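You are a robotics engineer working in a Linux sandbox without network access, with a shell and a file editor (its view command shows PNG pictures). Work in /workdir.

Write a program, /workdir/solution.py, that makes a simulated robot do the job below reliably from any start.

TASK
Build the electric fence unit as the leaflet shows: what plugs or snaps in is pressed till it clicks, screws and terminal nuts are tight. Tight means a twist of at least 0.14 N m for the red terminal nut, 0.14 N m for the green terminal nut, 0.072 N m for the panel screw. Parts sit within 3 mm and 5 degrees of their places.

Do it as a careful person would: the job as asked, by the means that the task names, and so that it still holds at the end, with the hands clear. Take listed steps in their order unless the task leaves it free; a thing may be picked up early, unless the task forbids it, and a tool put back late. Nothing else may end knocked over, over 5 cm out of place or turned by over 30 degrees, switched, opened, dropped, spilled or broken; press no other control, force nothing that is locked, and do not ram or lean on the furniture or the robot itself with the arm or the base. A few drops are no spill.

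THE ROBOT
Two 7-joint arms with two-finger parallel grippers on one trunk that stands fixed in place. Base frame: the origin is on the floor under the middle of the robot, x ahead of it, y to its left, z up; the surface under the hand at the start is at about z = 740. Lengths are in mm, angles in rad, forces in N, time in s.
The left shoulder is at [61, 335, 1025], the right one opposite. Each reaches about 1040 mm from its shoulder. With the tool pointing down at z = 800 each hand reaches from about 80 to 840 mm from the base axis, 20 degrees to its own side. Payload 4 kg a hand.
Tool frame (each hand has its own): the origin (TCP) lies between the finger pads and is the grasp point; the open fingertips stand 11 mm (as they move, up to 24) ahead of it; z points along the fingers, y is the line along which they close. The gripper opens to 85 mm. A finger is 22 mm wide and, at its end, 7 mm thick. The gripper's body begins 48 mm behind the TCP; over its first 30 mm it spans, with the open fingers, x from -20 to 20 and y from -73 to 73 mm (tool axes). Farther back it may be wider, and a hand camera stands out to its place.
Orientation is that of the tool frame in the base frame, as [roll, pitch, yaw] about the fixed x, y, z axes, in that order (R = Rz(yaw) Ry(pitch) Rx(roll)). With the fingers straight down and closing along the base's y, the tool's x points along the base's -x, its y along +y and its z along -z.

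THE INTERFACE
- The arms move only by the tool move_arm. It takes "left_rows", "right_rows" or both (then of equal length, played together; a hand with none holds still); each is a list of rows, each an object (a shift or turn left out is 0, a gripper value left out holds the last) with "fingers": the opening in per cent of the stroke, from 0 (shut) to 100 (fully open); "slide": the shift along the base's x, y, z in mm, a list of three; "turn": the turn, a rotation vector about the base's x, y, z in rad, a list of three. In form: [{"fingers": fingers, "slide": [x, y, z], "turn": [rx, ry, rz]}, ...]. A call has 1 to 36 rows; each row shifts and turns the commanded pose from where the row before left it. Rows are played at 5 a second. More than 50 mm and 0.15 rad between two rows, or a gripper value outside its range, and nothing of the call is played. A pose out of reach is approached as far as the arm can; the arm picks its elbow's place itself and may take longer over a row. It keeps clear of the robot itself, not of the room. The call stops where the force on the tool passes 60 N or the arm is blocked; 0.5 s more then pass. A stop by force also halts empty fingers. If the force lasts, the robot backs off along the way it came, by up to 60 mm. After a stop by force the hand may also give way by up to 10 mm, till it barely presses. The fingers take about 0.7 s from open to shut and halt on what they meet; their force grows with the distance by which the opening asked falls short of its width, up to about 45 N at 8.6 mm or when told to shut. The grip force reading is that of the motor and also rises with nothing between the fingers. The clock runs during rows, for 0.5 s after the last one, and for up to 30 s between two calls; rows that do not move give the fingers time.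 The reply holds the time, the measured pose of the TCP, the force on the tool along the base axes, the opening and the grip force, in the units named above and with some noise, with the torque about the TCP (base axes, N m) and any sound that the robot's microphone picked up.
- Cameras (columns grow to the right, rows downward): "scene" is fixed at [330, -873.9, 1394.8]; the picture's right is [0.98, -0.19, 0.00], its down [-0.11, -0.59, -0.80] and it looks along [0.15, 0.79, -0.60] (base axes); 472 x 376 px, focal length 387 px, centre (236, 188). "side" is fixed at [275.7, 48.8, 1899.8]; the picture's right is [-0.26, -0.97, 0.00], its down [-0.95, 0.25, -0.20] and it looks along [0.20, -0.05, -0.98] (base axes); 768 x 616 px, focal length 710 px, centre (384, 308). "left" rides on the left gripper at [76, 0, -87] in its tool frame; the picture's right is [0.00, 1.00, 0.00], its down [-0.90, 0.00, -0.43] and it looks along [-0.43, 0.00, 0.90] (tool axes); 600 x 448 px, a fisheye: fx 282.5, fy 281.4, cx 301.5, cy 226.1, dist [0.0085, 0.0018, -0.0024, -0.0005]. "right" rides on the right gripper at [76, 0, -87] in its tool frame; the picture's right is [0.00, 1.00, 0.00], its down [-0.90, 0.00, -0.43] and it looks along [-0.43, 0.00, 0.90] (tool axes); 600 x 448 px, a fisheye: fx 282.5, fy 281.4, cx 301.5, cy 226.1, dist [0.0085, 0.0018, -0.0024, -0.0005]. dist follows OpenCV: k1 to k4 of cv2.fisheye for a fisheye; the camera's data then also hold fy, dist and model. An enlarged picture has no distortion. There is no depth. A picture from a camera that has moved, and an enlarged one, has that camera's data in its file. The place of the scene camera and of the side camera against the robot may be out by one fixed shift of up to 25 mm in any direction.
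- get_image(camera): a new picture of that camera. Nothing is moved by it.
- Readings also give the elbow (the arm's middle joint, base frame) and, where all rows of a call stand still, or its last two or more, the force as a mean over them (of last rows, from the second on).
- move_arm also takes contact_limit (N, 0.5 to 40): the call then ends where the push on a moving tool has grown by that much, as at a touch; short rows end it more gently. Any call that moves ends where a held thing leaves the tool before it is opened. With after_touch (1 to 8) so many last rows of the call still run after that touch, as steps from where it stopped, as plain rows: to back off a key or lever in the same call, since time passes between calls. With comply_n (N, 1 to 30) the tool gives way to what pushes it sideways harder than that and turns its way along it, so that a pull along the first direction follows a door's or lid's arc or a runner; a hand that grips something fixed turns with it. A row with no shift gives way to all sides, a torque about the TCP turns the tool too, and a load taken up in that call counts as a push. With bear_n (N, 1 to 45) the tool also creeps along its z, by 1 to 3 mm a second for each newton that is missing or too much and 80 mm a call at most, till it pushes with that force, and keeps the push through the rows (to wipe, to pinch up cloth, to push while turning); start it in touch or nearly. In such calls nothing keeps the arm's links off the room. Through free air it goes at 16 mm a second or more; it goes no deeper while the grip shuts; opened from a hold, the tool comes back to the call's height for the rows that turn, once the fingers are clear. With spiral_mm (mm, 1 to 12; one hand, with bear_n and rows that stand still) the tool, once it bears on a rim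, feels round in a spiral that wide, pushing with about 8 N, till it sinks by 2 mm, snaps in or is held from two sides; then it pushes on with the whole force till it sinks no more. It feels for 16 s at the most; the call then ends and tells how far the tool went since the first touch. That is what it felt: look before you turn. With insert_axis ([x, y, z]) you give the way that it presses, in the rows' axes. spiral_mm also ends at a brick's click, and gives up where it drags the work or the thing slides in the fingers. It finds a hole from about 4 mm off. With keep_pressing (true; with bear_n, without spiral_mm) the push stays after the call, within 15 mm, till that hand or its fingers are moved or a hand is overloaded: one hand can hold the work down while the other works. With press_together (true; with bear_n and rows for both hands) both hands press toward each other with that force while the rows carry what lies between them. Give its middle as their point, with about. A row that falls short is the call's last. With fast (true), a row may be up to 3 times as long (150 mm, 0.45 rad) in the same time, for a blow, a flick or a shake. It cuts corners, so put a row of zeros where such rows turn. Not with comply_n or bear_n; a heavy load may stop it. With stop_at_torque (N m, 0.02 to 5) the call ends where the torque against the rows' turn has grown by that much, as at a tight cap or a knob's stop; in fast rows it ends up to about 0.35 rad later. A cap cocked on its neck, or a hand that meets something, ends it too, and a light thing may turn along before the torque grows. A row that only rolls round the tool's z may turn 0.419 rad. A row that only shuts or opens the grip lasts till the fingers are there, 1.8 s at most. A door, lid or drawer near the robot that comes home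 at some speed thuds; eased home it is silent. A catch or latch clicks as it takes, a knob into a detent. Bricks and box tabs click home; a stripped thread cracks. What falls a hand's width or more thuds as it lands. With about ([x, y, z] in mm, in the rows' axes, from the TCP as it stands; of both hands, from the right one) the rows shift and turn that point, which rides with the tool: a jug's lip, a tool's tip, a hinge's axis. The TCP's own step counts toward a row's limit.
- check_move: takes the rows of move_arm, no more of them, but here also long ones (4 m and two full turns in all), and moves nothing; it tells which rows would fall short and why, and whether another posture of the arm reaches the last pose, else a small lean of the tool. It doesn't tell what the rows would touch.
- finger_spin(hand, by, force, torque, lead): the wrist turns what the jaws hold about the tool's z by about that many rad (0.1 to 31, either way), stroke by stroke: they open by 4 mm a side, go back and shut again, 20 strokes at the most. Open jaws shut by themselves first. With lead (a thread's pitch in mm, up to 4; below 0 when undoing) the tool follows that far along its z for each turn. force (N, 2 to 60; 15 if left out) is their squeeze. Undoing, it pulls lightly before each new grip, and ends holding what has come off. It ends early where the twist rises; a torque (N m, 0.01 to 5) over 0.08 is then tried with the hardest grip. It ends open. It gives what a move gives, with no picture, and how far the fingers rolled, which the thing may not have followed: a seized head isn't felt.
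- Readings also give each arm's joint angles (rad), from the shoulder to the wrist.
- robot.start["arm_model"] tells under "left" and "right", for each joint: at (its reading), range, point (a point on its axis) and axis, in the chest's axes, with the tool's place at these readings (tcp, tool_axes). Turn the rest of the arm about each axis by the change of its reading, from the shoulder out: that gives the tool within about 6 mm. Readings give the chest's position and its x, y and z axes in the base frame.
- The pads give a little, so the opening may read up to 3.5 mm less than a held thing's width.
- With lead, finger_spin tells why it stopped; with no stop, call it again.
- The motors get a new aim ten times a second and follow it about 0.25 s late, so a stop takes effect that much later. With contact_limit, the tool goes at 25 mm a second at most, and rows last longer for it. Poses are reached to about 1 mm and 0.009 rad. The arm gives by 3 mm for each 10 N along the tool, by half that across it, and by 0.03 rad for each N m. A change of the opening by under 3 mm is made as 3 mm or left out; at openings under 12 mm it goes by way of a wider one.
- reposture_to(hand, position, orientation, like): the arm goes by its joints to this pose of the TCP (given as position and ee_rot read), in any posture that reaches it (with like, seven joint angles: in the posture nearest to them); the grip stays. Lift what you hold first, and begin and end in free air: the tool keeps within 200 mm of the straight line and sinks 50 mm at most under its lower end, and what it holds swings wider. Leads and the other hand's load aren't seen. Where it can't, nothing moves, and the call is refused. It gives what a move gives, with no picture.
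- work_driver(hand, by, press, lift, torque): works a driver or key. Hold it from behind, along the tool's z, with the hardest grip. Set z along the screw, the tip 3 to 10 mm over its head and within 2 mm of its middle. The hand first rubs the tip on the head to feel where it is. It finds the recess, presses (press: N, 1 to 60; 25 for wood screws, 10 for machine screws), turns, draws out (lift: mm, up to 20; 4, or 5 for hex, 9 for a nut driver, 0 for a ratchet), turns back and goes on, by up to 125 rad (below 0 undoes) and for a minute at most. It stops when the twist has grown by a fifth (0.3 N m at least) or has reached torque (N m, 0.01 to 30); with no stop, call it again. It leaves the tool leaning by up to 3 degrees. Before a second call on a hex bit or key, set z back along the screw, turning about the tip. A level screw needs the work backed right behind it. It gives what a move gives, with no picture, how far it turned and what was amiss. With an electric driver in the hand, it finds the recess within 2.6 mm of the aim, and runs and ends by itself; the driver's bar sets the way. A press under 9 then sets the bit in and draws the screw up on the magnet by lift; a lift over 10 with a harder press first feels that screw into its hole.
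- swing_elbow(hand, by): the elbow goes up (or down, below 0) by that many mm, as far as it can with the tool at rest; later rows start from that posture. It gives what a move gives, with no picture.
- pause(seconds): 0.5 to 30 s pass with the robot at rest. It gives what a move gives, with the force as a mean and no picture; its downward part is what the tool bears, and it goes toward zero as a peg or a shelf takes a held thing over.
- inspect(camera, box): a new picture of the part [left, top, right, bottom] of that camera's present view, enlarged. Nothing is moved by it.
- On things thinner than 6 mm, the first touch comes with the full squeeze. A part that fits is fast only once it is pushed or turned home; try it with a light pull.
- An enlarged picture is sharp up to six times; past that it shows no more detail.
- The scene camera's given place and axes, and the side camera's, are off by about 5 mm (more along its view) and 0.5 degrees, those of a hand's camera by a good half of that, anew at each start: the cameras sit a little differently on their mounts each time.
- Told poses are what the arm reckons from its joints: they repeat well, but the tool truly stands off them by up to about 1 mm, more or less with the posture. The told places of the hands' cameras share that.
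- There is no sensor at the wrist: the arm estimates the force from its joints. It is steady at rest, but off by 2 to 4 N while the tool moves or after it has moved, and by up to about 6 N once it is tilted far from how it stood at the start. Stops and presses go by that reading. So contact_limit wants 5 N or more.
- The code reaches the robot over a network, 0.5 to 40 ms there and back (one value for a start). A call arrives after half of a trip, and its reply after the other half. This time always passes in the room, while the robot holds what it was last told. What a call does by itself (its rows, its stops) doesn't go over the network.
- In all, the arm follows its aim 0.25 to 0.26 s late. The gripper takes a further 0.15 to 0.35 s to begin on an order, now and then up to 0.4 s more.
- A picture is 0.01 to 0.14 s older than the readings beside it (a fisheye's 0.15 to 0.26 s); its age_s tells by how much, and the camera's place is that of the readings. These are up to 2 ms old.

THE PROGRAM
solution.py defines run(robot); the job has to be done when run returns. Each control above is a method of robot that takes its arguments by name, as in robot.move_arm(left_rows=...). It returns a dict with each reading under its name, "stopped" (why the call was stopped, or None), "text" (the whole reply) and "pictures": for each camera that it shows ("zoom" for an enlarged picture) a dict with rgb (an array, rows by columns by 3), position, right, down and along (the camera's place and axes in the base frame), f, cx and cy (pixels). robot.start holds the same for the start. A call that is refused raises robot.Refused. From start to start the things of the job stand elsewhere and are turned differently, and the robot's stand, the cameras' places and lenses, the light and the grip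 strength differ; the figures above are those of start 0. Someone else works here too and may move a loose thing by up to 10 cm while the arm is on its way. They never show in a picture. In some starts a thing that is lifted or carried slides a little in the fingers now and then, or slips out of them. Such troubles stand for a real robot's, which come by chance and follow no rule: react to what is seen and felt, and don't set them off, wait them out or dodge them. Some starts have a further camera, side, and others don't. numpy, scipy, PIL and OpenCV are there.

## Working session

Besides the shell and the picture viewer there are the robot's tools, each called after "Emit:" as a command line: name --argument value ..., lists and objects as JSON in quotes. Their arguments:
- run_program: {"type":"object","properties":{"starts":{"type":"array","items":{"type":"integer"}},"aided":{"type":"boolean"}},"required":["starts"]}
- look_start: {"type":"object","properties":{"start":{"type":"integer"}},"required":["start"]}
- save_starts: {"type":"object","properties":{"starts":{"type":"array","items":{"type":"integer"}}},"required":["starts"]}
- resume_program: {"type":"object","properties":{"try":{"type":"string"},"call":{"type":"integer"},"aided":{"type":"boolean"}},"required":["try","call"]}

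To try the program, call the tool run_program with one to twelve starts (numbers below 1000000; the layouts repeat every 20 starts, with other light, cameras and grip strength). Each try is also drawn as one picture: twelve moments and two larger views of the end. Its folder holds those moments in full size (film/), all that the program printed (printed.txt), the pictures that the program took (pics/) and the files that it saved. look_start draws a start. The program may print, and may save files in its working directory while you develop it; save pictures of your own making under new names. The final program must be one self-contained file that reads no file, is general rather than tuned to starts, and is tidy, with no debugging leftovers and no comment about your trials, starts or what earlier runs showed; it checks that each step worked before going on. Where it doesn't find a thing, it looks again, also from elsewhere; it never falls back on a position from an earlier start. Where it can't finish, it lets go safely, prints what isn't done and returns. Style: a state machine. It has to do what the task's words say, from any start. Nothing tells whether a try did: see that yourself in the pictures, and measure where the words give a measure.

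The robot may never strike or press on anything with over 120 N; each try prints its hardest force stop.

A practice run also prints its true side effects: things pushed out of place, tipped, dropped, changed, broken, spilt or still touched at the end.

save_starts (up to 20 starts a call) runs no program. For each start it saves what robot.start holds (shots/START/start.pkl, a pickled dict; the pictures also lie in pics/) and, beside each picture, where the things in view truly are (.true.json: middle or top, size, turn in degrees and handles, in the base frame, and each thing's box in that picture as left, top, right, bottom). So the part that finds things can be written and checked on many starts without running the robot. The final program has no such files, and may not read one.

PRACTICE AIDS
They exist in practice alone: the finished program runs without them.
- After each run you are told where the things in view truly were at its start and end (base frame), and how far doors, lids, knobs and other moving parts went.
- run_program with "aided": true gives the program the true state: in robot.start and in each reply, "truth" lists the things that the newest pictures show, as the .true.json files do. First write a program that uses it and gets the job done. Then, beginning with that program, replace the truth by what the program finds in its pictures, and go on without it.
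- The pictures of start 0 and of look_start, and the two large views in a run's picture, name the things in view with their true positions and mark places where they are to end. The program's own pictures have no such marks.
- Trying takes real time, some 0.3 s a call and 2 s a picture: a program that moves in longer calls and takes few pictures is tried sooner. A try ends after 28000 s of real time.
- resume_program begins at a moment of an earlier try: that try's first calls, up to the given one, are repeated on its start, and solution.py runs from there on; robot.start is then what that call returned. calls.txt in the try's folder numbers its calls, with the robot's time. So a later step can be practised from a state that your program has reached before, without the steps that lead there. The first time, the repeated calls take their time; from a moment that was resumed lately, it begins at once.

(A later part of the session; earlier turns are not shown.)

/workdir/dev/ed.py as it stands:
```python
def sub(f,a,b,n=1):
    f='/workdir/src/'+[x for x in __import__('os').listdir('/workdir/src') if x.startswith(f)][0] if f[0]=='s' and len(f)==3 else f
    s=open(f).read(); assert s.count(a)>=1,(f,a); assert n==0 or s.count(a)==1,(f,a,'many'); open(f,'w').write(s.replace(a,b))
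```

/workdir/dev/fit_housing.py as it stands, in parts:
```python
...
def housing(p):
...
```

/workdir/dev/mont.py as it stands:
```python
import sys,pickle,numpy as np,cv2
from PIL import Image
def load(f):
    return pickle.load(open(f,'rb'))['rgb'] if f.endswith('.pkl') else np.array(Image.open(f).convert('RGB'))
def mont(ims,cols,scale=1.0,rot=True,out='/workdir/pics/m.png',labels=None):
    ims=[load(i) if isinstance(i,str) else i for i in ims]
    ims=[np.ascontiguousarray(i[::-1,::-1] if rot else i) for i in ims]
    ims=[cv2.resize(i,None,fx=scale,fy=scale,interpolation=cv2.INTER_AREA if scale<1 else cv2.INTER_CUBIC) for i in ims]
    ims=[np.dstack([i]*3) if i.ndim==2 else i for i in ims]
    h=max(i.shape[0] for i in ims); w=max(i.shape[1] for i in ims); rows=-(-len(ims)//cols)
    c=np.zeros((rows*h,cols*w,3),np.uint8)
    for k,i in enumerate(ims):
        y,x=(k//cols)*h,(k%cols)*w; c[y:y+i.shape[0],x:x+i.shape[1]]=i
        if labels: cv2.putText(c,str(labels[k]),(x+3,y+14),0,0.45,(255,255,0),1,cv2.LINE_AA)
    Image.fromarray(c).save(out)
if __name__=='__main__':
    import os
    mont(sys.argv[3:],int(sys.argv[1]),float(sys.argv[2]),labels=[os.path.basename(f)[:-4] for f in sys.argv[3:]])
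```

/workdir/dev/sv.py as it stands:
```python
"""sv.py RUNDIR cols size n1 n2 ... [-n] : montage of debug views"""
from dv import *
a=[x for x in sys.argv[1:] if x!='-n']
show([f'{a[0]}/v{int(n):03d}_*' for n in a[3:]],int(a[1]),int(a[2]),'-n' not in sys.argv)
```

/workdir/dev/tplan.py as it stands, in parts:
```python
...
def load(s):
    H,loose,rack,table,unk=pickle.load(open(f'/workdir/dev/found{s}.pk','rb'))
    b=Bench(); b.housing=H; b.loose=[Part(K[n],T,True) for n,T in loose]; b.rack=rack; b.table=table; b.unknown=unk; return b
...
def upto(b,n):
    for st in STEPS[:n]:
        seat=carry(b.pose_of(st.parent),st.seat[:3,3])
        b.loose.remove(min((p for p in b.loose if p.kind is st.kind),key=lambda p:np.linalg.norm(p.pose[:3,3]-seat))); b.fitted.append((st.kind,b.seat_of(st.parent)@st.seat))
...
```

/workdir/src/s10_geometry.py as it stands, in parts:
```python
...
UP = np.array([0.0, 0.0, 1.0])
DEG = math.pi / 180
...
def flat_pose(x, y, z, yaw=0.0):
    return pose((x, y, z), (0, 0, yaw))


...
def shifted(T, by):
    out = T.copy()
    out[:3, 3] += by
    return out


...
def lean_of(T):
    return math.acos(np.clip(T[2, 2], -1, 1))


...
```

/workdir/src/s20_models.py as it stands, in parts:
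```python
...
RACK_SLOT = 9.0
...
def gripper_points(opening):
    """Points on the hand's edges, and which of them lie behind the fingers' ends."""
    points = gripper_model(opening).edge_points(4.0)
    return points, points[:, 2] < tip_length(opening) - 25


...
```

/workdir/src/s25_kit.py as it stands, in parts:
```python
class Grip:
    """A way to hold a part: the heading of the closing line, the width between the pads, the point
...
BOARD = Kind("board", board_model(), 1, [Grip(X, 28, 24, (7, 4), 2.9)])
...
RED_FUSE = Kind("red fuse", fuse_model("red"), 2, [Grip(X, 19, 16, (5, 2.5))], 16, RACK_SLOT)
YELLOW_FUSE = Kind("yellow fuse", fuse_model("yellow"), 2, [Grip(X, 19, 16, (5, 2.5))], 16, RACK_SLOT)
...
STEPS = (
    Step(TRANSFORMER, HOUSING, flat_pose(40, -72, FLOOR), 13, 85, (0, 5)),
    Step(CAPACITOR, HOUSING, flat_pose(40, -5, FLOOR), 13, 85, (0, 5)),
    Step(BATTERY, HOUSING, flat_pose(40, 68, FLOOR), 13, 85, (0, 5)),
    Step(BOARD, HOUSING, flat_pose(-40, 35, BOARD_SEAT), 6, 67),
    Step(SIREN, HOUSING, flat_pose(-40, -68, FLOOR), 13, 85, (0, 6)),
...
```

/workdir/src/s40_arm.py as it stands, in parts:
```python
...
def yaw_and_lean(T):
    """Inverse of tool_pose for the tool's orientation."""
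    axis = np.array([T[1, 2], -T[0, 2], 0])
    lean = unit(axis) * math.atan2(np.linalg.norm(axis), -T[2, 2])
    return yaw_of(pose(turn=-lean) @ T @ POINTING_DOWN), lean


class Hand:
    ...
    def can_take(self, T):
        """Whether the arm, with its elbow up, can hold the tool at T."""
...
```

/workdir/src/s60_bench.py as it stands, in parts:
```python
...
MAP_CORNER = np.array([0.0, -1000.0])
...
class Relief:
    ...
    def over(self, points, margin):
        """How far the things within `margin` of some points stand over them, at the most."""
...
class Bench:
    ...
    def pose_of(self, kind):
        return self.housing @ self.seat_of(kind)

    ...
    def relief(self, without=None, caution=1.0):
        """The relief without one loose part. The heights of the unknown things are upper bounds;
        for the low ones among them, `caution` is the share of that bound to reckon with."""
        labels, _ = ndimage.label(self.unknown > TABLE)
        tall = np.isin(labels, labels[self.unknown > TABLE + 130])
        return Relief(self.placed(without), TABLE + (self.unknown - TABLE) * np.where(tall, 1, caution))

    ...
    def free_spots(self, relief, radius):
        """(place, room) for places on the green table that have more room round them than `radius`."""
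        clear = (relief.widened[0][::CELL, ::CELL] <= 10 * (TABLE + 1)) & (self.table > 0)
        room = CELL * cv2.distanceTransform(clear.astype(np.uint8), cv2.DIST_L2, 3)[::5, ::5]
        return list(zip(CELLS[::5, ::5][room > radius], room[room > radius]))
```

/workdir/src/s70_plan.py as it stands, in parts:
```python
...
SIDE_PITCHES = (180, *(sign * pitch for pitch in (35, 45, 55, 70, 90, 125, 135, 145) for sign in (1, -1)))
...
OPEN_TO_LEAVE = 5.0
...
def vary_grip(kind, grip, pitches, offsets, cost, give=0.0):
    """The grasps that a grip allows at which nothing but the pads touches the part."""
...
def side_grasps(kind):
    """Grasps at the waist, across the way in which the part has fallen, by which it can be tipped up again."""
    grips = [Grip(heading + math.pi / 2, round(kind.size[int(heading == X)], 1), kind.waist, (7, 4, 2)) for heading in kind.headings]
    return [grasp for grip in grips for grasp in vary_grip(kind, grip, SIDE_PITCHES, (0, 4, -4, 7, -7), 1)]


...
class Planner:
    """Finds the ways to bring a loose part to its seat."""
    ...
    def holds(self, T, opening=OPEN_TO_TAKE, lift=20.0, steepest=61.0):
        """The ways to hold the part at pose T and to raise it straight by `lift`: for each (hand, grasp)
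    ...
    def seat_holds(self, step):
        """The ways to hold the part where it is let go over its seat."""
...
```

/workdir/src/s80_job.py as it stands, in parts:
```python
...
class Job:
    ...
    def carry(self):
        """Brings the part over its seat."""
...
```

```bash
cd /workdir/dev && (time python3 tplan.py fuse,screw,relay 20 22 26 47) > /tmp/a.txt 2>&1 & cd /workdir/dev && (time python3 tplan.py transf,capa,batt,siren,"red rock",knob,lamp,displ,"red nut" 20 26) > /tmp/b.txt 2>&1; wait; cat /tmp/a.txt /tmp/b.txt
```

```text
Still running in the background as job /tmp/bash_jobs.1000/b5d3ae56f8fa (pid 13475).
```

```bash
cat /tmp/a.txt /tmp/b.txt
```

```text
20 [590. -50.]    relay tilt 90 l4:0/0>90 l13:50/40>0 l0:0/0 [7s]
   relay tilt 90 r14:35/55>0 l0:0/0 [3s]
   relay tilt 180 l14:45/45>90 l14:50/40>0 l0:0/0 [6s]
   red fuse tilt 70 NONE(71,64) [39s]
   red fuse tilt 90 NONE(101,64) [34s]
   red fuse tilt 90 NONE(10,64) [33s]
   red fuse tilt 180 r10:35/22>123 tumble [10s]
   yellow fuse tilt 70 NONE(148,64) [35s]
   yellow fuse tilt 90 NONE(110,64) [33s]
   yellow fuse tilt 90 NONE(0,64) [1s]
   yellow fuse tilt 180 r10:35/22>123 tumble [9s]
   screw tilt 79 r4:9/9>79 r14:44/35>0 r1:0/0 [8s]
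   screw tilt 180 r12:0/57>123 tumble [14s]
   screw tilt 79 r4:11/11>79 r14:44/35>0 r0:0/0 [7s]
   screw tilt 180 r13:0/57>123 tumble [12s]

22 [640.  50.]    relay tilt 90 r17:45/45>0 l0:0/0 [2s]
   relay tilt 90 l7:20/20>90 l13:50/40>0 l0:0/0 [4s]
   relay tilt 180 r16:35/55>90 l13:45/45>0 l0:0/0 [4s]
   red fuse tilt 70 NONE(71,62) [31s]
   red fuse tilt 90 NONE(99,62) [31s]
   red fuse tilt 90 NONE(8,62) [31s]
   red fuse tilt 180 l10:35/22>123 tumble [9s]
   yellow fuse tilt 70 NONE(72,64) [31s]
   yellow fuse tilt 90 NONE(70,64) [30s]
   yellow fuse tilt 90 NONE(5,64) [30s]
   yellow fuse tilt 180 l10:35/22>123 tumble [9s]
   screw tilt 79 l5:11/11>79 l14:44/35>0 l0:0/0 [6s]
   screw tilt 180 l12:0/57>123 tumble [12s]
   screw tilt 79 l14:44/35>0 l1:0/0 [4s]
   screw tilt 180 l12:0/57>123 tumble [12s]

26 [690.  50.]    relay tilt 90 r13:50/40>0 r3:12/12 [2s]
   relay tilt 90 r14:35/55>0 l1:0/0 [2s]
   relay tilt 180 l14:45/45>90 l13:50/40>0 l1:0/0 [4s]
   red fuse tilt 70 NONE(108,52) [28s]
   red fuse tilt 90 NONE(79,52) [27s]
20 [590. -50.]    transformer tilt 90 r13:45/45>0 r2:0/0 [6s]
   transformer tilt 90 r20:60/30 [0s]
   transformer tilt 180 r16:55/35>90 r19:60/30 [3s]
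   capacitor tilt 90 r13:35/35>90 r13:50/40>0 r1:0/0 [8s]
   capacitor tilt 90 l19:60/30 [0s]
   capacitor tilt 168 r19:43/35>90 r16:35/55>0 r1:0/0 [6s]
   capacitor tilt 180 r17:55/35>90 r13:45/45>0 r1:0/0 [5s]
   battery tilt 90 l13:50/40>0 l1:0/0 [6s]
   battery tilt 90 l19:60/30 [0s]
   battery tilt 170 l11:45/35>90 l13:50/40>0 l1:0/0 [6s]
   battery tilt 180 l15:35/55>90 r19:60/30 [3s]
   siren tilt 90 r16:35/35>90 r2:0/0>90 l17:60/30 [13s]
   siren tilt 135 r6:10/35>90 l17:60/30 [6s]
   siren tilt 180 r13:45/45>90 l18:60/30 [7s]
   red rocker tilt 79 r3:9/9>79 r10:39/40>0 r0:0/0 [8s]
   red rocker tilt 79 r12:34/45>0 l0:0/0 [3s]
   red rocker tilt 180 r8:35/22>123 tumble [15s]
   knob tilt 91 r14:51/40>0 l1:0/0 [4s]
   knob tilt 180 l16:55/34>91 l13:51/40>0 l1:0/0 [7s]
   lamp tilt 75 r3:5/5>75 r9:45/30>0 l1:0/0 [8s]
   lamp tilt 100 r12:25/50>75 r9:45/30>0 l1:0/0 [7s]
   lamp tilt 135 r11:10/50>75 l9:45/30>0 l1:0/0 [8s]
   lamp tilt 180 r12:35/45>100 l18:60/40>0 l1:0/0 [8s]
   display tilt 75 r9:35/40>0 l1:0/0 [5s]
   display tilt 75 r9:35/40>0 l1:0/0 [3s]
   display tilt 180 l19:55/50>75 l9:35/40>0 l1:0/0 [5s]
   red nut tilt 67 r10:27/40>0 r0:0/0 [4s]
   red nut tilt 90 r2:0/0>90 r14:60/30 [4s]
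   red nut tilt 180 l16:55/35>90 r14:60/30 [5s]

26 [690.  50.]    transformer tilt 90 r20:60/30 [0s]
   transformer tilt 90 l20:60/30 [0s]
   transformer tilt 180 r14:55/35>90 r13:50/40>0 r5:12/12 [5s]
   capacitor tilt 90 r13:50/40>0 l8:20/20 [2s]
   capacitor tilt 90 r10:35/35>90 l21:60/30 [2s]
   capacitor tilt 168 r10:43/35>90 r13:50/40>0 l8:20/20 [4s]
   capacitor tilt 180 r20:55/35>90 l21:60/30 [2s]
   battery tilt 90 l13:50/40>0 l3:6/6 [3s]
   battery tilt 90 l20:60/30 [0s]
   battery tilt 170 l11:45/35>90 l13:50/40>0 l3:6/6 [5s]
   battery tilt 180 r16:55/35>90 l20:60/30 [3s]
   siren tilt 90 r8:20/20>90 l18:60/30 [5s]
   siren tilt 135 r9:0/45>90 r1:0/0>90 l18:60/30 [9s]
   siren tilt 180 l13:45/45>90 l18:60/30 [5s]
   red rocker tilt 79 r12:24/55>0 l1:0/0 [2s]
   red rocker tilt 79 r3:11/11>79 r10:39/40>0 l1:0/0 [5s]
   red rocker tilt 180 l8:35/22>123 tumble [13s]
   knob tilt 91 r16:36/55>0 r1:0/0 [3s]
   knob tilt 180 NONE(0,60) [3s]
   lamp tilt 75 r3:5/5>75 l10:45/30>0 l1:0/0 [6s]
   lamp tilt 100 r8:30/5>75 l10:45/30>0 l1:0/0 [6s]
   lamp tilt 135 r12:10/50>75 r10:35/40>0 l1:0/0 [6s]
   lamp tilt 180 l13:45/35>100 l18:60/40>0 l1:0/0 [6s]
   display tilt 75 r11:30/45>0 l2:6/6 [3s]
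   display tilt 75 r12:20/55>0 l2:6/6 [3s]
   display tilt 180 l20:55/50>75 l9:35/40>0 l2:6/6 [4s]
   red nut tilt 67 r10:37/30 [0s]
   red nut tilt 90 r2:0/0>90 r14:60/30 [3s]
   red nut tilt 180 l16:55/35>90 l14:60/30 [3s]


real	4m34.952s
user	4m37.427s
sys	0m1.014s
```

```bash
cd /workdir && kill -- -$(cat /tmp/bash_jobs.1000/b5d3ae56f8fa/pid) 2>/dev/null; pkill -f tplan.py; cd dev && python3 - <<'E'
from ed import sub
sub('s70',"SIDE_PITCHES = (180, *(sign * pitch for pitch in (35, 45, 55, 70, 90, 125, 135, 145) for sign in (1, -1)))",
"SIDE_PITCHES = (180, *(sign * pitch for pitch in (31, 38, 45, 55, 70, 90, 125, 135, 145) for sign in (1, -1)))")
sub('s70','''    """Grasps at the waist, across the way in which the part has fallen, by which it can be tipped up again."""
    grips = [Grip(heading + math.pi / 2, round(kind.size[int(heading == X)], 1), kind.waist, (7, 4, 2)) for heading in kind.headings]
    return [grasp for grip in grips for grasp in vary_grip(kind, grip, SIDE_PITCHES, (0, 4, -4, 7, -7), 1)]''',
'''    """Grasps at the waist, across the way in which the part has fallen, by which it can be tipped up again.
    A thin part lies so low that slanting fingers reach it only with their corners."""
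    depths, offsets = ((7, 4, 2), (0, 4, -4, 7, -7)) if kind.size.min() > 8 else ((4, 1.4), (0, 9.6, -9.6))
    grips = [Grip(heading + math.pi / 2, round(kind.size[int(heading == X)], 1), kind.waist, depths) for heading in kind.headings]
    return [grasp for grip in grips for grasp in vary_grip(kind, grip, SIDE_PITCHES, offsets, 1)]''')
sub('s70','''            if lean_of(self.part.pose) > 2.5:
''','''            if self.part.fallen:
''')
sub('s70','"""Plans that set an upturned part down askew, so that it falls on its side."""','"""Plans that set a part that lies awkwardly down askew, so that it falls on its side."""')
E
(timeout 280 python3 tplan.py fuse 20 22 > /tmp/a.txt 2>&1 &  timeout 280 python3 tplan.py fuse 26 47 > /tmp/b.txt 2>&1; wait); cat /tmp/a.txt /tmp/b.txt; python3 -c "
from dv import *
for r in RED_FUSE.rests: print(r[:3,:3].round(2).tolist(), r[2,3])"
```

```text
20 [590. -50.]    red fuse tilt 70 r6:20/33>123 tumble [4s]
   red fuse tilt 90 r5:0/33>123 tumble [4s]
   red fuse tilt 90 NONE(0,68) [1s]
   red fuse tilt 180 l10:35/22>123 tumble [4s]
   yellow fuse tilt 70 r6:20/33>123 tumble [4s]
   yellow fuse tilt 90 r5:0/33>123 tumble [4s]
   yellow fuse tilt 90 r5:0/33>123 tumble [4s]
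   yellow fuse tilt 180 r10:35/22>123 tumble [4s]

22 [640.  50.]    red fuse tilt 70 r7:20/33>123 tumble [4s]
   red fuse tilt 90 l5:0/33>123 tumble [4s]
   red fuse tilt 90 r13:0/33>123 tumble [4s]
   red fuse tilt 180 l10:35/22>123 tumble [4s]
   yellow fuse tilt 70 r7:20/33>123 tumble [4s]
   yellow fuse tilt 90 r5:0/33>123 tumble [4s]
   yellow fuse tilt 90 l6:0/33>123 tumble [4s]
   yellow fuse tilt 180 l10:35/22>123 tumble [4s]

26 [690.  50.]    red fuse tilt 70 r7:20/33>123 tumble [4s]
   red fuse tilt 90 l5:0/33>123 tumble [4s]
   red fuse tilt 90 r6:0/33>123 tumble [4s]
   red fuse tilt 180 l10:35/22>123 tumble [4s]
   yellow fuse tilt 70 r7:20/33>123 tumble [4s]
   yellow fuse tilt 90 l6:0/33>123 tumble [4s]
   yellow fuse tilt 90 r6:0/33>123 tumble [4s]
   yellow fuse tilt 180 l10:35/22>123 tumble [4s]

47 [541. 150.]    red fuse tilt 70 r6:20/33>123 tumble [4s]
   red fuse tilt 90 r5:0/33>123 tumble [4s]
   red fuse tilt 90 l5:0/33>123 tumble [4s]
   red fuse tilt 180 r10:35/22>123 tumble [4s]
   yellow fuse tilt 70 r6:20/33>123 tumble [4s]
   yellow fuse tilt 90 r4:0/33>123 tumble [4s]
   yellow fuse tilt 90 r13:0/33>123 tumble [4s]
   yellow fuse tilt 180 r10:35/22>123 tumble [4s]

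[[1.0, 0.0, 0.0], [0.0, 1.0, 0.0], [0.0, 0.0, 1.0]] 749.0
[[0.34, 0.0, 0.94], [0.0, 1.0, 0.0], [-0.94, 0.0, 0.34]] 746.2624416310642
[[0.0, 0.0, 1.0], [0.0, 1.0, 0.0], [-1.0, 0.0, 0.0]] 749.4999999999992
[[1.0, -0.0, 0.0], [-0.0, 0.0, 1.0], [-0.0, -1.0, 0.0]] 742.4999999999992
[[-1.0, -0.0, 0.0], [0.0, 1.0, 0.0], [-0.0, 0.0, -1.0]] 760.9999999999992
```

```bash
cd /workdir/dev && cat > z1.py <<'E'
from tplan import *
b=load(22); upto(b,6); st=STEPS[6]; part=[p for p in b.loose if p.kind is RED_FUSE][0]
spots=sorted(b.free_spots(b.relief(part),60),key=lambda s:np.linalg.norm(s[0]-(520,-250)))
def desc(g):
    z=g.tool[:3,2]; return (g.width, round(math.acos(-z[2])/DEG), round(g.cost,1), round(float(g.tool[2,0]),1))
print(sorted({desc(g) for g in side_grasps(RED_FUSE) if g.width>10}))
for yaw in (0,1.5,3,4.5):
    T=flat_pose(0,0,0,yaw)@RED_FUSE.rests[3]; part.pose=shifted(T,(*spots[0][0],0)-carry(T,RED_FUSE.model.middle)*(1,1,0))
    pl=Planner(hands,b,part,1,False)
    print('takes',sorted({desc(g) for h,g in pl.takes}))
print('seats',sorted({desc(g) for h,g in pl.seat_holds(st)}))
E
python3 z1.py
```

```text
[(np.float64(19.0), 31, 1.0, -0.5), (np.float64(19.0), 31, 1.0, 0.5), (np.float64(19.0), 31, 1.8, -0.5), (np.float64(19.0), 31, 1.8, 0.5), (np.float64(19.0), 31, 4.0, -0.5), (np.float64(19.0), 31, 4.0, 0.5), (np.float64(19.0), 31, 4.8, -0.5), (np.float64(19.0), 31, 4.8, 0.5), (np.float64(19.0), 38, 1.0, -0.6), (np.float64(19.0), 38, 1.0, 0.6), (np.float64(19.0), 38, 1.8, -0.6), (np.float64(19.0), 38, 1.8, 0.6), (np.float64(19.0), 38, 4.0, -0.6), (np.float64(19.0), 38, 4.0, 0.6), (np.float64(19.0), 38, 4.8, -0.6), (np.float64(19.0), 38, 4.8, 0.6), (np.float64(19.0), 45, 1.0, -0.7), (np.float64(19.0), 45, 1.0, 0.7), (np.float64(19.0), 45, 1.8, -0.7), (np.float64(19.0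), 45, 1.8, 0.7), (np.float64(19.0), 45, 4.0, -0.7), (np.float64(19.0), 45, 4.0, 0.7), (np.float64(19.0), 45, 4.8, -0.7), (np.float64(19.0), 45, 4.8, 0.7), (np.float64(19.0), 55, 1.0, -0.8), (np.float64(19.0), 55, 1.0, 0.8), (np.float64(19.0), 55, 1.8, -0.8), (np.float64(19.0), 55, 1.8, 0.8), (np.float64(19.0), 55, 4.0, -0.8), (np.float64(19.0), 55, 4.0, 0.8), (np.float64(19.0), 55, 4.8, -0.8), (np.float64(19.0), 55, 4.8, 0.8), (np.float64(19.0), 70, 1.0, -0.9), (np.float64(19.0), 70, 1.0, 0.9), (np.float64(19.0), 70, 1.8, -0.9), (np.float64(19.0), 70, 1.8, 0.9), (np.float64(19.0), 70, 4.0, -0.9), (np.float64(19.0), 70, 4.0, 0.9), (np.float64(19.0), 70, 4.8, -0.9), (np.float64(19.0), 70, 4.8, 0.9), (np.float64(19.0), 90, 1.0, -1.0), (np.float64(19.0), 90, 1.0, 1.0), (np.float64(19.0), 90, 1.8, -1.0), (np.float64(19.0), 90, 1.8, 1.0), (np.float64(19.0), 90, 4.0, -1.0), (np.float64(19.0), 90, 4.0, 1.0), (np.float64(19.0), 90, 4.8, -1.0), (np.float64(19.0), 90, 4.8, 1.0), (np.float64(19.0), 125, 1.0, -0.8), (np.float64(19.0), 125, 1.0, 0.8), (np.float64(19.0), 125, 1.8, -0.8), (np.float64(19.0), 125, 1.8, 0.8), (np.float64(19.0), 125, 4.0, -0.8), (np.float64(19.0), 125, 4.0, 0.8), (np.float64(19.0), 125, 4.8, -0.8), (np.float64(19.0), 125, 4.8, 0.8), (np.float64(19.0), 135, 1.0, -0.7), (np.float64(19.0), 135, 1.0, 0.7), (np.float64(19.0), 135, 1.8, -0.7), (np.float64(19.0), 135, 1.8, 0.7), (np.float64(19.0), 135, 4.0, -0.7), (np.float64(19.0), 135, 4.0, 0.7), (np.float64(19.0), 135, 4.8, -0.7), (np.float64(19.0), 135, 4.8, 0.7), (np.float64(19.0), 145, 1.0, -0.6), (np.float64(19.0), 145, 1.0, 0.6), (np.float64(19.0), 145, 1.8, -0.6), (np.float64(19.0), 145, 1.8, 0.6), (np.float64(19.0), 145, 4.0, -0.6), (np.float64(19.0), 145, 4.0, 0.6), (np.float64(19.0), 145, 4.8, -0.6),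 (np.float64(19.0), 145, 4.8, 0.6), (np.float64(19.0), 180, 1.0, 0.0), (np.float64(19.0), 180, 1.8, 0.0), (np.float64(19.0), 180, 4.0, 0.0), (np.float64(19.0), 180, 4.8, 0.0)]
takes [(np.float64(19.0), 38, 4.8, -0.6), (np.float64(19.0), 45, 4.8, -0.7), (np.float64(19.0), 55, 4.8, -0.8), (np.float64(19.0), 55, 4.8, 0.8), (np.float64(19.0), 70, 4.8, -0.9), (np.float64(19.0), 70, 4.8, 0.9), (np.float64(19.0), 90, 1.8, -1.0), (np.float64(19.0), 90, 1.8, 1.0), (np.float64(19.0), 90, 4.8, -1.0), (np.float64(19.0), 90, 4.8, 1.0), (np.float64(19.0), 125, 4.8, 0.8)]
takes [(np.float64(19.0), 31, 4.8, -0.5), (np.float64(19.0), 38, 4.8, -0.6), (np.float64(19.0), 45, 4.8, -0.7), (np.float64(19.0), 45, 4.8, 0.7), (np.float64(19.0), 55, 4.8, -0.8), (np.float64(19.0), 70, 4.8, -0.9), (np.float64(19.0), 90, 1.8, -1.0), (np.float64(19.0), 90, 4.8, -1.0)]
takes [(np.float64(19.0), 70, 4.8, -0.9), (np.float64(19.0), 70, 4.8, 0.9), (np.float64(19.0), 90, 1.8, -1.0), (np.float64(19.0), 90, 1.8, 1.0), (np.float64(19.0), 90, 4.8, -1.0), (np.float64(19.0), 90, 4.8, 1.0), (np.float64(19.0), 125, 4.8, -0.8), (np.float64(19.0), 125, 4.8, 0.8), (np.float64(19.0), 135, 4.8, -0.7), (np.float64(19.0), 135, 4.8, 0.7), (np.float64(19.0), 145, 4.8, 0.6)]
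takes [(np.float64(19.0), 70, 4.8, 0.9), (np.float64(19.0), 90, 1.8, -1.0), (np.float64(19.0), 90, 1.8, 1.0), (np.float64(19.0), 90, 4.8, -1.0), (np.float64(19.0), 90, 4.8, 1.0), (np.float64(19.0), 125, 4.8, -0.8), (np.float64(19.0), 125, 4.8, 0.8), (np.float64(19.0), 135, 4.8, -0.7), (np.float64(19.0), 135, 4.8, 0.7), (np.float64(19.0), 145, 4.8, 0.6)]
seats [(19, 0, 0.0, -0.0), (19, 0, 0.8, -0.0), (19, 0, 1.2, -0.0), (19, 0, 2.0, -0.0), (19, 6, 0.0, -0.1), (19, 6, 0.0, 0.1), (19, 6, 0.8, -0.1), (19, 6, 0.8, 0.1), (19, 6, 1.2, -0.1), (19, 6, 1.2, 0.1), (19, 6, 2.0, -0.1), (19, 6, 2.0, 0.1), (19, 12, 0.0, -0.2), (19, 12, 0.0, 0.2), (19, 12, 0.8, -0.2), (19, 12, 0.8, 0.2), (19, 12, 1.2, -0.2), (19, 12, 1.2, 0.2), (19, 12, 2.0, -0.2), (19, 12, 2.0, 0.2), (19, 20, 0.8, -0.3), (19, 20, 0.8, 0.3), (19, 20, 2.0, -0.3), (19, 20, 2.0, 0.3), (np.float64(19.0), 31, 4.8, -0.5), (np.float64(19.0), 31, 4.8, 0.5)]
```

```bash
cd /workdir/dev && cat > z1.py <<'E'
from tplan import *
for s in (22,20,26,47):
  for n,K_ in ((6,RED_FUSE),(7,YELLOW_FUSE)):
    b=load(s); upto(b,n); st=STEPS[n]; part=[p for p in b.loose if p.kind is K_][0]
    spots=sorted(b.free_spots(b.relief(part),60),key=lambda s:np.linalg.norm(s[0]-(520,-250)))
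    def desc(g):
        z=g.tool[:3,2]; return (round(math.acos(-z[2])/DEG), round(float(g.tool[2,0]),1), g.tool[:3,3].round(1).tolist())
    T=flat_pose(0,0,0,1.5)@K_.rests[3]; part.pose=shifted(T,(*spots[0][0],0)-carry(T,K_.model.middle)*(1,1,0))
    pl=Planner(hands,b,part,1,False)
    print(s,K_.name,'takes',sorted((h.name,desc(g)) for h,g in pl.takes if 25<desc(g)[0]<50))
    print('   seats',sorted((h.name,desc(g),round(c,1),(yaw_and_lean(T@g.tool)[1]/DEG).round().tolist()) for (h,g),(c,T) in pl.seat_holds(st).items() if desc(g)[0]>25))
E
python3 z1.py
```

```text
22 red fuse takes [('left', (31, -0.5, [-0.0, -20.3, 31.1])), ('left', (38, -0.6, [-0.0, -22.0, 28.5])), ('left', (45, -0.7, [-0.0, -23.3, 25.7])), ('left', (45, 0.7, [0.0, 23.3, 25.7])), ('right', (31, -0.5, [-0.0, -20.3, 31.1])), ('right', (38, -0.6, [-0.0, -22.0, 28.5])), ('right', (45, -0.7, [-0.0, -23.3, 25.7]))]
   seats [('left', (31, -0.5, [-0.0, -3.8, 41.0]), 8.4, [-31.0, 0.0, 0.0]), ('left', (31, 0.5, [0.0, 3.8, 41.0]), 8.3, [-31.0, 0.0, 0.0])]
22 yellow fuse takes [('left', (31, -0.5, [-0.0, -20.3, 31.1])), ('left', (38, -0.6, [-0.0, -22.0, 28.5])), ('left', (45, -0.7, [-0.0, -23.3, 25.7])), ('left', (45, 0.7, [0.0, 23.3, 25.7])), ('right', (31, -0.5, [-0.0, -20.3, 31.1])), ('right', (38, -0.6, [-0.0, -22.0, 28.5])), ('right', (45, -0.7, [-0.0, -23.3, 25.7]))]
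   seats [('left', (31, -0.5, [-0.0, -3.8, 41.0]), 8.4, [-31.0, 0.0, 0.0]), ('left', (31, 0.5, [0.0, 3.8, 41.0]), 8.3, [-31.0, 0.0, 0.0]), ('right', (31, -0.5, [-0.0, -3.8, 41.0]), 8.5, [31.0, -0.0, 0.0]), ('right', (31, 0.5, [0.0, 3.8, 41.0]), 8.4, [31.0, -0.0, 0.0])]
20 red fuse takes [('left', (38, -0.6, [-0.0, -22.0, 28.5])), ('left', (45, -0.7, [-0.0, -23.3, 25.7]))]
   seats [('left', (31, -0.5, [-0.0, -3.8, 41.0]), 8.5, [-31.0, -0.0, 0.0]), ('left', (31, 0.5, [0.0, 3.8, 41.0]), 8.3, [-31.0, -0.0, 0.0]), ('right', (31, -0.5, [-0.0, -3.8, 41.0]), 8.7, [-31.0, -0.0, 0.0]), ('right', (31, 0.5, [0.0, 3.8, 41.0]), 9.1, [-31.0, -0.0, 0.0])]
20 yellow fuse takes [('left', (31, -0.5, [-0.0, -20.3, 31.1])), ('left', (38, -0.6, [-0.0, -22.0, 28.5])), ('left', (45, -0.7, [-0.0, -23.3, 25.7]))]
   seats [('left', (31, -0.5, [-0.0, -3.8, 41.0]), 8.5, [-31.0, -0.0, 0.0]), ('left', (31, 0.5, [0.0, 3.8, 41.0]), 8.3, [-31.0, -0.0, 0.0]), ('right', (31, -0.5, [-0.0, -3.8, 41.0]), 8.4, [31.0, 0.0, 0.0]), ('right', (31, 0.5, [0.0, 3.8, 41.0]), 8.3, [31.0, 0.0, 0.0])]
26 red fuse takes [('left', (31, -0.5, [-0.0, -20.3, 31.1])), ('left', (38, -0.6, [-0.0, -22.0, 28.5])), ('left', (45, -0.7, [-0.0, -23.3, 25.7])), ('left', (45, 0.7, [0.0, 23.3, 25.7])), ('right', (31, -0.5, [-0.0, -20.3, 31.1])), ('right', (38, -0.6, [-0.0, -22.0, 28.5])), ('right', (45, -0.7, [-0.0, -23.3, 25.7])), ('right', (45, 0.7, [0.0, 23.3, 25.7]))]
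   seats [('left', (31, -0.5, [-0.0, -3.8, 41.0]), 8.5, [-31.0, -0.0, 0.0]), ('left', (31, 0.5, [0.0, 3.8, 41.0]), 8.4, [-31.0, -0.0, 0.0])]
26 yellow fuse takes [('left', (31, -0.5, [-0.0, -20.3, 31.1])), ('left', (38, -0.6, [-0.0, -22.0, 28.5])), ('left', (45, -0.7, [-0.0, -23.3, 25.7])), ('left', (45, 0.7, [0.0, 23.3, 25.7])), ('right', (31, -0.5, [-0.0, -20.3, 31.1])), ('right', (38, -0.6, [-0.0, -22.0, 28.5])), ('right', (45, -0.7, [-0.0, -23.3, 25.7])), ('right', (45, 0.7, [0.0, 23.3, 25.7]))]
   seats [('left', (31, -0.5, [-0.0, -3.8, 41.0]), 8.6, [-31.0, -0.0, 0.0]), ('left', (31, 0.5, [0.0, 3.8, 41.0]), 8.5, [-31.0, -0.0, 0.0]), ('right', (31, -0.5, [-0.0, -3.8, 41.0]), 8.7, [31.0, 0.0, 0.0]), ('right', (31, 0.5, [0.0, 3.8, 41.0]), 8.5, [31.0, 0.0, 0.0])]
47 red fuse takes [('left', (31, -0.5, [-0.0, -20.3, 31.1])), ('left', (38, -0.6, [-0.0, -22.0, 28.5])), ('left', (45, -0.7, [-0.0, -23.3, 25.7])), ('left', (45, 0.7, [0.0, 23.3, 25.7])), ('right', (38, -0.6, [-0.0, -22.0, 28.5])), ('right', (45, -0.7, [-0.0, -23.3, 25.7])), ('right', (45, 0.7, [0.0, 23.3, 25.7]))]
   seats [('left', (31, -0.5, [-0.0, -3.8, 41.0]), 8.3, [-31.0, -0.0, 0.0]), ('left', (31, 0.5, [0.0, 3.8, 41.0]), 8.3, [-31.0, -0.0, 0.0])]
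47 yellow fuse takes [('left', (31, -0.5, [-0.0, -20.3, 31.1])), ('left', (38, -0.6, [-0.0, -22.0, 28.5])), ('left', (45, -0.7, [-0.0, -23.3, 25.7])), ('left', (45, 0.7, [0.0, 23.3, 25.7])), ('right', (38, -0.6, [-0.0, -22.0, 28.5])), ('right', (45, -0.7, [-0.0, -23.3, 25.7])), ('right', (45, 0.7, [0.0, 23.3, 25.7]))]
   seats [('left', (31, -0.5, [-0.0, -3.8, 41.0]), 8.3, [31.0, 0.0, 0.0]), ('left', (31, 0.5, [0.0, 3.8, 41.0]), 8.3, [-31.0, -0.0, 0.0]), ('right', (31, -0.5, [-0.0, -3.8, 41.0]), 8.5, [31.0, 0.0, 0.0]), ('right', (31, 0.5, [0.0, 3.8, 41.0]), 8.2, [31.0, 0.0, 0.0])]
```

```bash
cd /workdir/dev && python3 - <<'E'
from ed import sub
sub('s70',"(31, 38, 45, 55, 70, 90, 125, 135, 145)","(35, 45, 55, 70, 90, 125, 135, 145)")
sub('s70','''    depths, offsets = ((7, 4, 2), (0, 4, -4, 7, -7)) if kind.size.min() > 8 else ((4, 1.4), (0, 9.6, -9.6))
    grips = [Grip(heading + math.pi / 2, round(kind.size[int(heading == X)], 1), kind.waist, depths) for heading in kind.headings]
    return [grasp for grip in grips for grasp in vary_grip(kind, grip, SIDE_PITCHES, offsets, 1)]''',
'''    depths, offsets, pitches = (7, 4, 2), (0, 4, -4, 7, -7), SIDE_PITCHES
    if kind.size.min() < 8:
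        depths, offsets, pitches = (4, 1.4), (0, 9.6, -9.6), (*SIDE_PITCHES, 25, -25, 28, -28)
    grips = [Grip(heading + math.pi / 2, round(kind.size[int(heading == X)], 1), kind.waist, depths) for heading in kind.headings]
    return [grasp for grip in grips for grasp in vary_grip(kind, grip, pitches, offsets, 1)]''')
sub('s70',"steepest=61.0","steepest=66.0")
sub('s25','[Grip(X, 19, 16, (5, 2.5))], 16, RACK_SLOT)','[Grip(X, 19, 16, (5, 2.5))], 18, RACK_SLOT)',0)
E
sed -i 's/25<desc(g)\[0\]<50/22<desc(g)[0]<34/; s/desc(g)\[0\]>25/desc(g)[0]>22 and abs(g.tool[1,3])>15/' z1.py; python3 z1.py;  (timeout 280 python3 tplan.py fuse 20 22 > /tmp/a.txt 2>&1 &  timeout 280 python3 tplan.py fuse 26 47 > /tmp/b.txt 2>&1; wait); cat /tmp/a.txt /tmp/b.txt
```

```text
22 red fuse takes []
   seats []
22 yellow fuse takes []
   seats []
20 red fuse takes []
   seats []
20 yellow fuse takes []
   seats []
26 red fuse takes []
   seats []
26 yellow fuse takes [('left', (25, -0.4, [-0.0, -18.6, 35.1])), ('left', (28, -0.5, [-0.0, -19.5, 34.1])), ('right', (25, -0.4, [-0.0, -18.6, 35.1])), ('right', (28, -0.5, [-0.0, -19.5, 34.1]))]
   seats []
47 red fuse takes [('left', (28, -0.5, [-0.0, -19.5, 34.1]))]
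   seats []
47 yellow fuse takes [('left', (28, -0.5, [-0.0, -19.5, 34.1]))]
   seats []
20 [590. -50.]    red fuse tilt 70 r6:20/33>123 tumble [5s]
   red fuse tilt 90 r5:0/33>123 tumble [4s]
   red fuse tilt 90 NONE(0,88) [1s]
   red fuse tilt 180 l11:35/22>123 tumble [5s]
   yellow fuse tilt 70 r6:20/33>123 tumble [5s]
   yellow fuse tilt 90 r5:0/33>123 tumble [4s]
   yellow fuse tilt 90 r5:0/33>123 tumble [5s]
   yellow fuse tilt 180 r11:35/22>123 tumble [5s]

22 [640.  50.]    red fuse tilt 70 r7:20/33>123 tumble [5s]
   red fuse tilt 90 l5:0/33>123 tumble [5s]
   red fuse tilt 90 r13:0/33>123 tumble [5s]
   red fuse tilt 180 l11:35/22>123 tumble [5s]
   yellow fuse tilt 70 r7:20/33>123 tumble [5s]
   yellow fuse tilt 90 r5:0/33>123 tumble [5s]
   yellow fuse tilt 90 l6:0/33>123 tumble [5s]
   yellow fuse tilt 180 l11:35/22>123 tumble [5s]

26 [690.  50.]    red fuse tilt 70 r7:20/33>123 tumble [5s]
   red fuse tilt 90 l6:0/33>123 tumble [4s]
   red fuse tilt 90 r6:0/33>123 tumble [4s]
   red fuse tilt 180 l11:35/22>123 tumble [4s]
   yellow fuse tilt 70 r7:20/33>123 tumble [4s]
   yellow fuse tilt 90 l6:0/33>123 tumble [4s]
   yellow fuse tilt 90 r6:0/33>123 tumble [4s]
   yellow fuse tilt 180 l11:35/22>123 tumble [4s]

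47 [541. 150.]    red fuse tilt 70 r6:20/33>123 tumble [5s]
   red fuse tilt 90 r6:0/33>123 tumble [5s]
   red fuse tilt 90 l5:0/33>123 tumble [5s]
   red fuse tilt 180 r11:35/22>123 tumble [5s]
   yellow fuse tilt 70 r6:20/33>123 tumble [5s]
   yellow fuse tilt 90 r4:0/33>123 tumble [5s]
   yellow fuse tilt 90 l20:20/53>123 tumble [5s]
   yellow fuse tilt 180 r11:35/22>123 tumble [5s]
```

```bash
cd /workdir/dev && cat > z1.py <<'E'
from tplan import *
for s in (26,):
  for n,K_ in ((6,RED_FUSE),(7,YELLOW_FUSE)):
    b=load(s); upto(b,n); st=STEPS[n]; part=[p for p in b.loose if p.kind is K_][0]; r=b.relief(part); seat=b.pose_of(BOARD)@st.seat
    for g in side_grasps(K_):
        p_=round(math.acos(-g.tool[2,2])/DEG)
        if g.width<10 or not 22<p_<40 or g.tool[1,3]>-17 or g.cost<4.5: continue
        for turn in K_.turns:
            tool=seat@turn@g.tool
            p,k=gripper_points(g.width+OPEN_TO_LEAVE); w=carry(tool,p)-np.where(k,1,.4)[:,None]*UP
            r.over(w,1); i,j=np.round(w[:,:2]-MAP_CORNER).astype(int).T; e=r.widened[1][i,j]/10-w[:,2]
            print(K_.name,p_,(yaw_and_lean(tool)[1]/DEG).round(),[h.name[0] for h in hands if h.can_take(tool)],'tips',round(e[~k].max(),1),(w[~k][e[~k].argmax()]-b.housing[:3,3]).round(1),'body',round(e[k].max(),1),p[k][e[k].argmax()],(w[k][e[k].argmax()]-b.housing[:3,3]).round(1))
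E
python3 z1.py; python3 sv.py 028_start71 3 520 $(ls ../runs/028_start71/ | grep -E "verify_(redfuse|yellowfuse)|parent_redfuse" | head -3 | cut -c2-4) -n
```

```text
red fuse 35 [35.  0.  0.] ['r'] tips 2.4 [-20.5  -0.3  38.6] body 10.9 [ 13.5  41.  -21.5] [-80.9 -31.9  72.1]
red fuse 35 [-35.  -0.   0.] ['l'] tips 23.1 [-52.1  29.1  36.5] body 10.9 [ 13.5 -41.  -21.5] [-81.1  57.5  72.1]
red fuse 25 [25.  0.  0.] ['r'] tips -0.8 [-28.   -5.3  39.5] body 3.5 [ 13.5  41.  -21.5] [-80.9 -27.1  79.5]
red fuse 25 [-25.  -0.   0.] ['l'] tips 20.1 [-52.1  31.1  39.5] body 3.5 [ 13.5 -41.  -21.5] [-81.1  52.7  79.5]
red fuse 28 [28.  0.  0.] ['r'] tips 0.8 [-20.5  -1.4  40.3] body 5.7 [ 13.5  41.  -21.5] [-80.9 -28.7  77.4]
red fuse 28 [-28.  -0.   0.] ['l'] tips 21.0 [-52.1  30.5  38.5] body 5.7 [ 13.5 -41.  -21.5] [-81.1  54.3  77.4]
yellow fuse 35 [35.  0.  0.] ['r'] tips -6.3 [-28.  -12.3  44.9] body 10.9 [ 13.5  41.  -21.5] [-80.9 -52.9  72.1]
yellow fuse 35 [-35.  -0.   0.] ['l'] tips 4.6 [-20.5   8.2  36.5] body 10.9 [ 13.5 -41.  -21.5] [-81.1  36.5  72.1]
yellow fuse 25 [25.  0.  0.] ['r'] tips -7.1 [-28.  -12.9  45.7] body 3.5 [ 13.5  41.  -21.5] [-80.9 -48.1  79.5]
yellow fuse 25 [-25.  -0.   0.] ['l'] tips -0.0 [-20.5   6.8  41. ] body 3.5 [ 13.5 -41.  -21.5] [-81.1  31.7  79.5]
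yellow fuse 28 [28.  0.  0.] ['r'] tips -6.8 [-28.  -12.8  45.4] body 5.7 [ 13.5  41.  -21.5] [-80.9 -49.7  77.4]
yellow fuse 28 [-28.  -0.   0.] ['l'] tips 0.8 [-20.5   6.3  40.3] body 5.7 [ 13.5 -41.  -21.5] [-81.1  33.3  77.4]
```

View /workdir/pics/m.png

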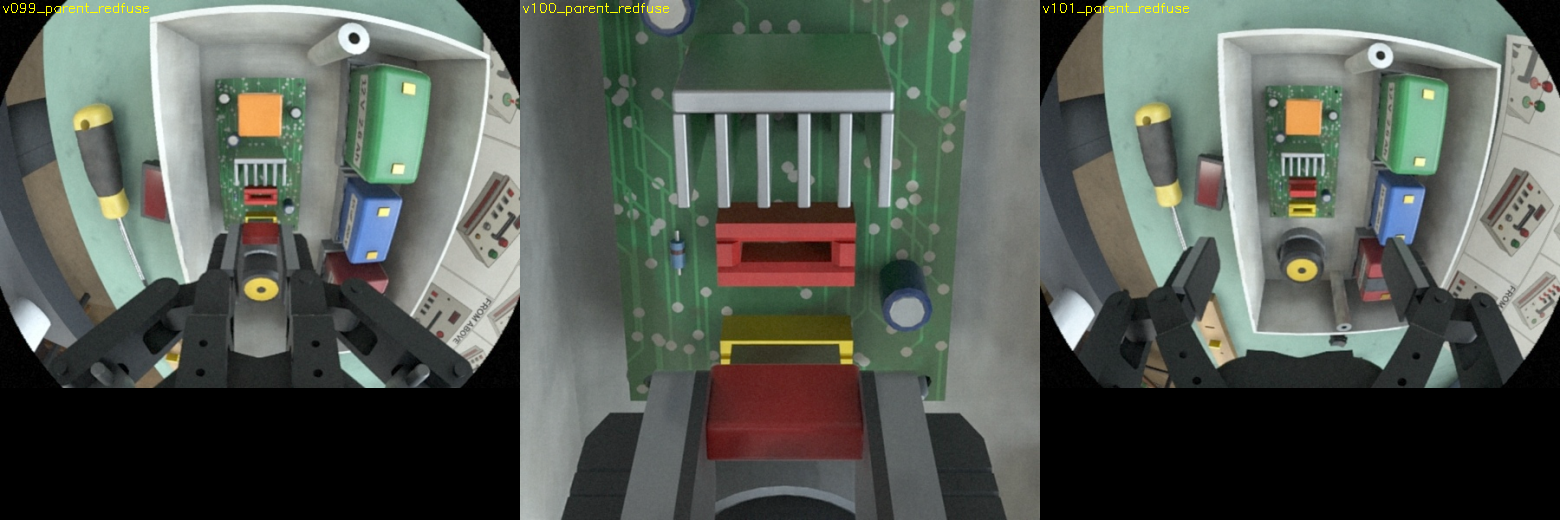

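```bash
cd /workdir/dev && python3 - <<'E'
from ed import sub
sub('s25','''    many degrees the tool may lean there."""

    def __init__(self, kind, parent, seat, entry, hover, let_go=(0,), steepest=32, snaps=False, thread=None):
        self.kind, self.parent, self.seat = kind, parent, seat
''','''    many degrees the tool may lean there. In a `narrow` seat the knuckles may brush the wall as they open."""

    def __init__(self, kind, parent, seat, entry, hover, let_go=(0,), steepest=32, narrow=False, snaps=False, thread=None):
        self.kind, self.parent, self.seat, self.narrow = kind, parent, seat, narrow
''')
sub('s25',"7, 35, steepest=48, snaps=True)","7, 35, narrow=True, snaps=True)",0)
sub('s70',"self.holds(T, OPEN_TO_LEAVE, step.hover - height + 5, step.steepest)","self.holds(T, 0 if step.narrow else OPEN_TO_LEAVE, step.hover - height + 5, step.steepest)")
sub('s70',"(*SIDE_PITCHES, 25, -25, 28, -28)","(*SIDE_PITCHES, 25, -25)")
E
(timeout 280 python3 tplan.py fuse 20 22 24 > /tmp/a.txt 2>&1 &  timeout 280 python3 tplan.py fuse 26 47 28 > /tmp/b.txt 2>&1; wait); cat /tmp/a.txt /tmp/b.txt
```

```text
20 [590. -50.]    red fuse tilt 70 l15:45/25 [0s]
   red fuse tilt 90 r5:0/33>123 tumble [4s]
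   red fuse tilt 90 NONE(0,104) [1s]
   red fuse tilt 180 l11:35/22>123 tumble [4s]
   yellow fuse tilt 70 r6:20/33>123 tumble [5s]
   yellow fuse tilt 90 r5:0/33>123 tumble [5s]
   yellow fuse tilt 90 r3:0/0>90 r25:65/25 [1s]
   yellow fuse tilt 180 r11:35/22>123 tumble [5s]

22 [640.  50.]    red fuse tilt 70 r7:20/33>123 tumble [5s]
   red fuse tilt 90 l5:0/33>123 tumble [5s]
   red fuse tilt 90 r10:0/0>90 r25:65/25 [4s]
   red fuse tilt 180 l11:35/22>123 tumble [5s]
   yellow fuse tilt 70 r7:20/33>123 tumble [4s]
   yellow fuse tilt 90 r5:0/33>123 tumble [6s]
   yellow fuse tilt 90 l2:0/0>90 r25:65/25 [1s]
   yellow fuse tilt 180 l11:35/22>123 tumble [6s]

24 [590. 100.]    red fuse tilt 70 r20:45/25 [0s]
   red fuse tilt 90 r5:0/33>123 tumble [4s]
   red fuse tilt 90 l13:35/35>90 l25:65/25 [1s]
   red fuse tilt 180 r11:0/57>123 tumble [4s]
   yellow fuse tilt 70 r15:45/25 [0s]
   yellow fuse tilt 90 r5:0/33>123 tumble [4s]
   yellow fuse tilt 90 l3:0/0>90 l25:65/25 [1s]
   yellow fuse tilt 180 l11:35/22>123 tumble [4s]

26 [690.  50.]    red fuse tilt 70 r15:45/25 [0s]
   red fuse tilt 90 l6:0/33>123 tumble [4s]
   red fuse tilt 90 r10:20/20>90 r25:65/25 [1s]
   red fuse tilt 180 l11:35/22>123 tumble [4s]
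   yellow fuse tilt 70 r15:45/25 [0s]
   yellow fuse tilt 90 l6:0/33>123 tumble [4s]
   yellow fuse tilt 90 l14:20/20>90 r25:65/25 [1s]
   yellow fuse tilt 180 l11:35/22>123 tumble [5s]

47 [541. 150.]    red fuse tilt 70 r15:45/25 [0s]
   red fuse tilt 90 r6:0/33>123 tumble [7s]
   red fuse tilt 90 r26:65/25 [0s]
   red fuse tilt 180 r11:35/22>123 tumble [6s]
   yellow fuse tilt 70 l11:45/25 [0s]
   yellow fuse tilt 90 r4:0/33>123 tumble [5s]
   yellow fuse tilt 90 r25:65/25 [0s]
   yellow fuse tilt 180 r11:35/22>123 tumble [4s]

28 [691. 100.]    red fuse tilt 70 l7:20/33>123 tumble [4s]
   red fuse tilt 90 r5:0/33>123 tumble [4s]
   red fuse tilt 90 NONE(0,54) [1s]
   red fuse tilt 180 l11:35/22>123 tumble [4s]
   yellow fuse tilt 70 r16:45/25 [0s]
   yellow fuse tilt 90 r5:0/33>123 tumble [4s]
   yellow fuse tilt 90 r13:35/35>90 l26:65/25 [1s]
   yellow fuse tilt 180 l11:35/22>123 tumble [4s]
```

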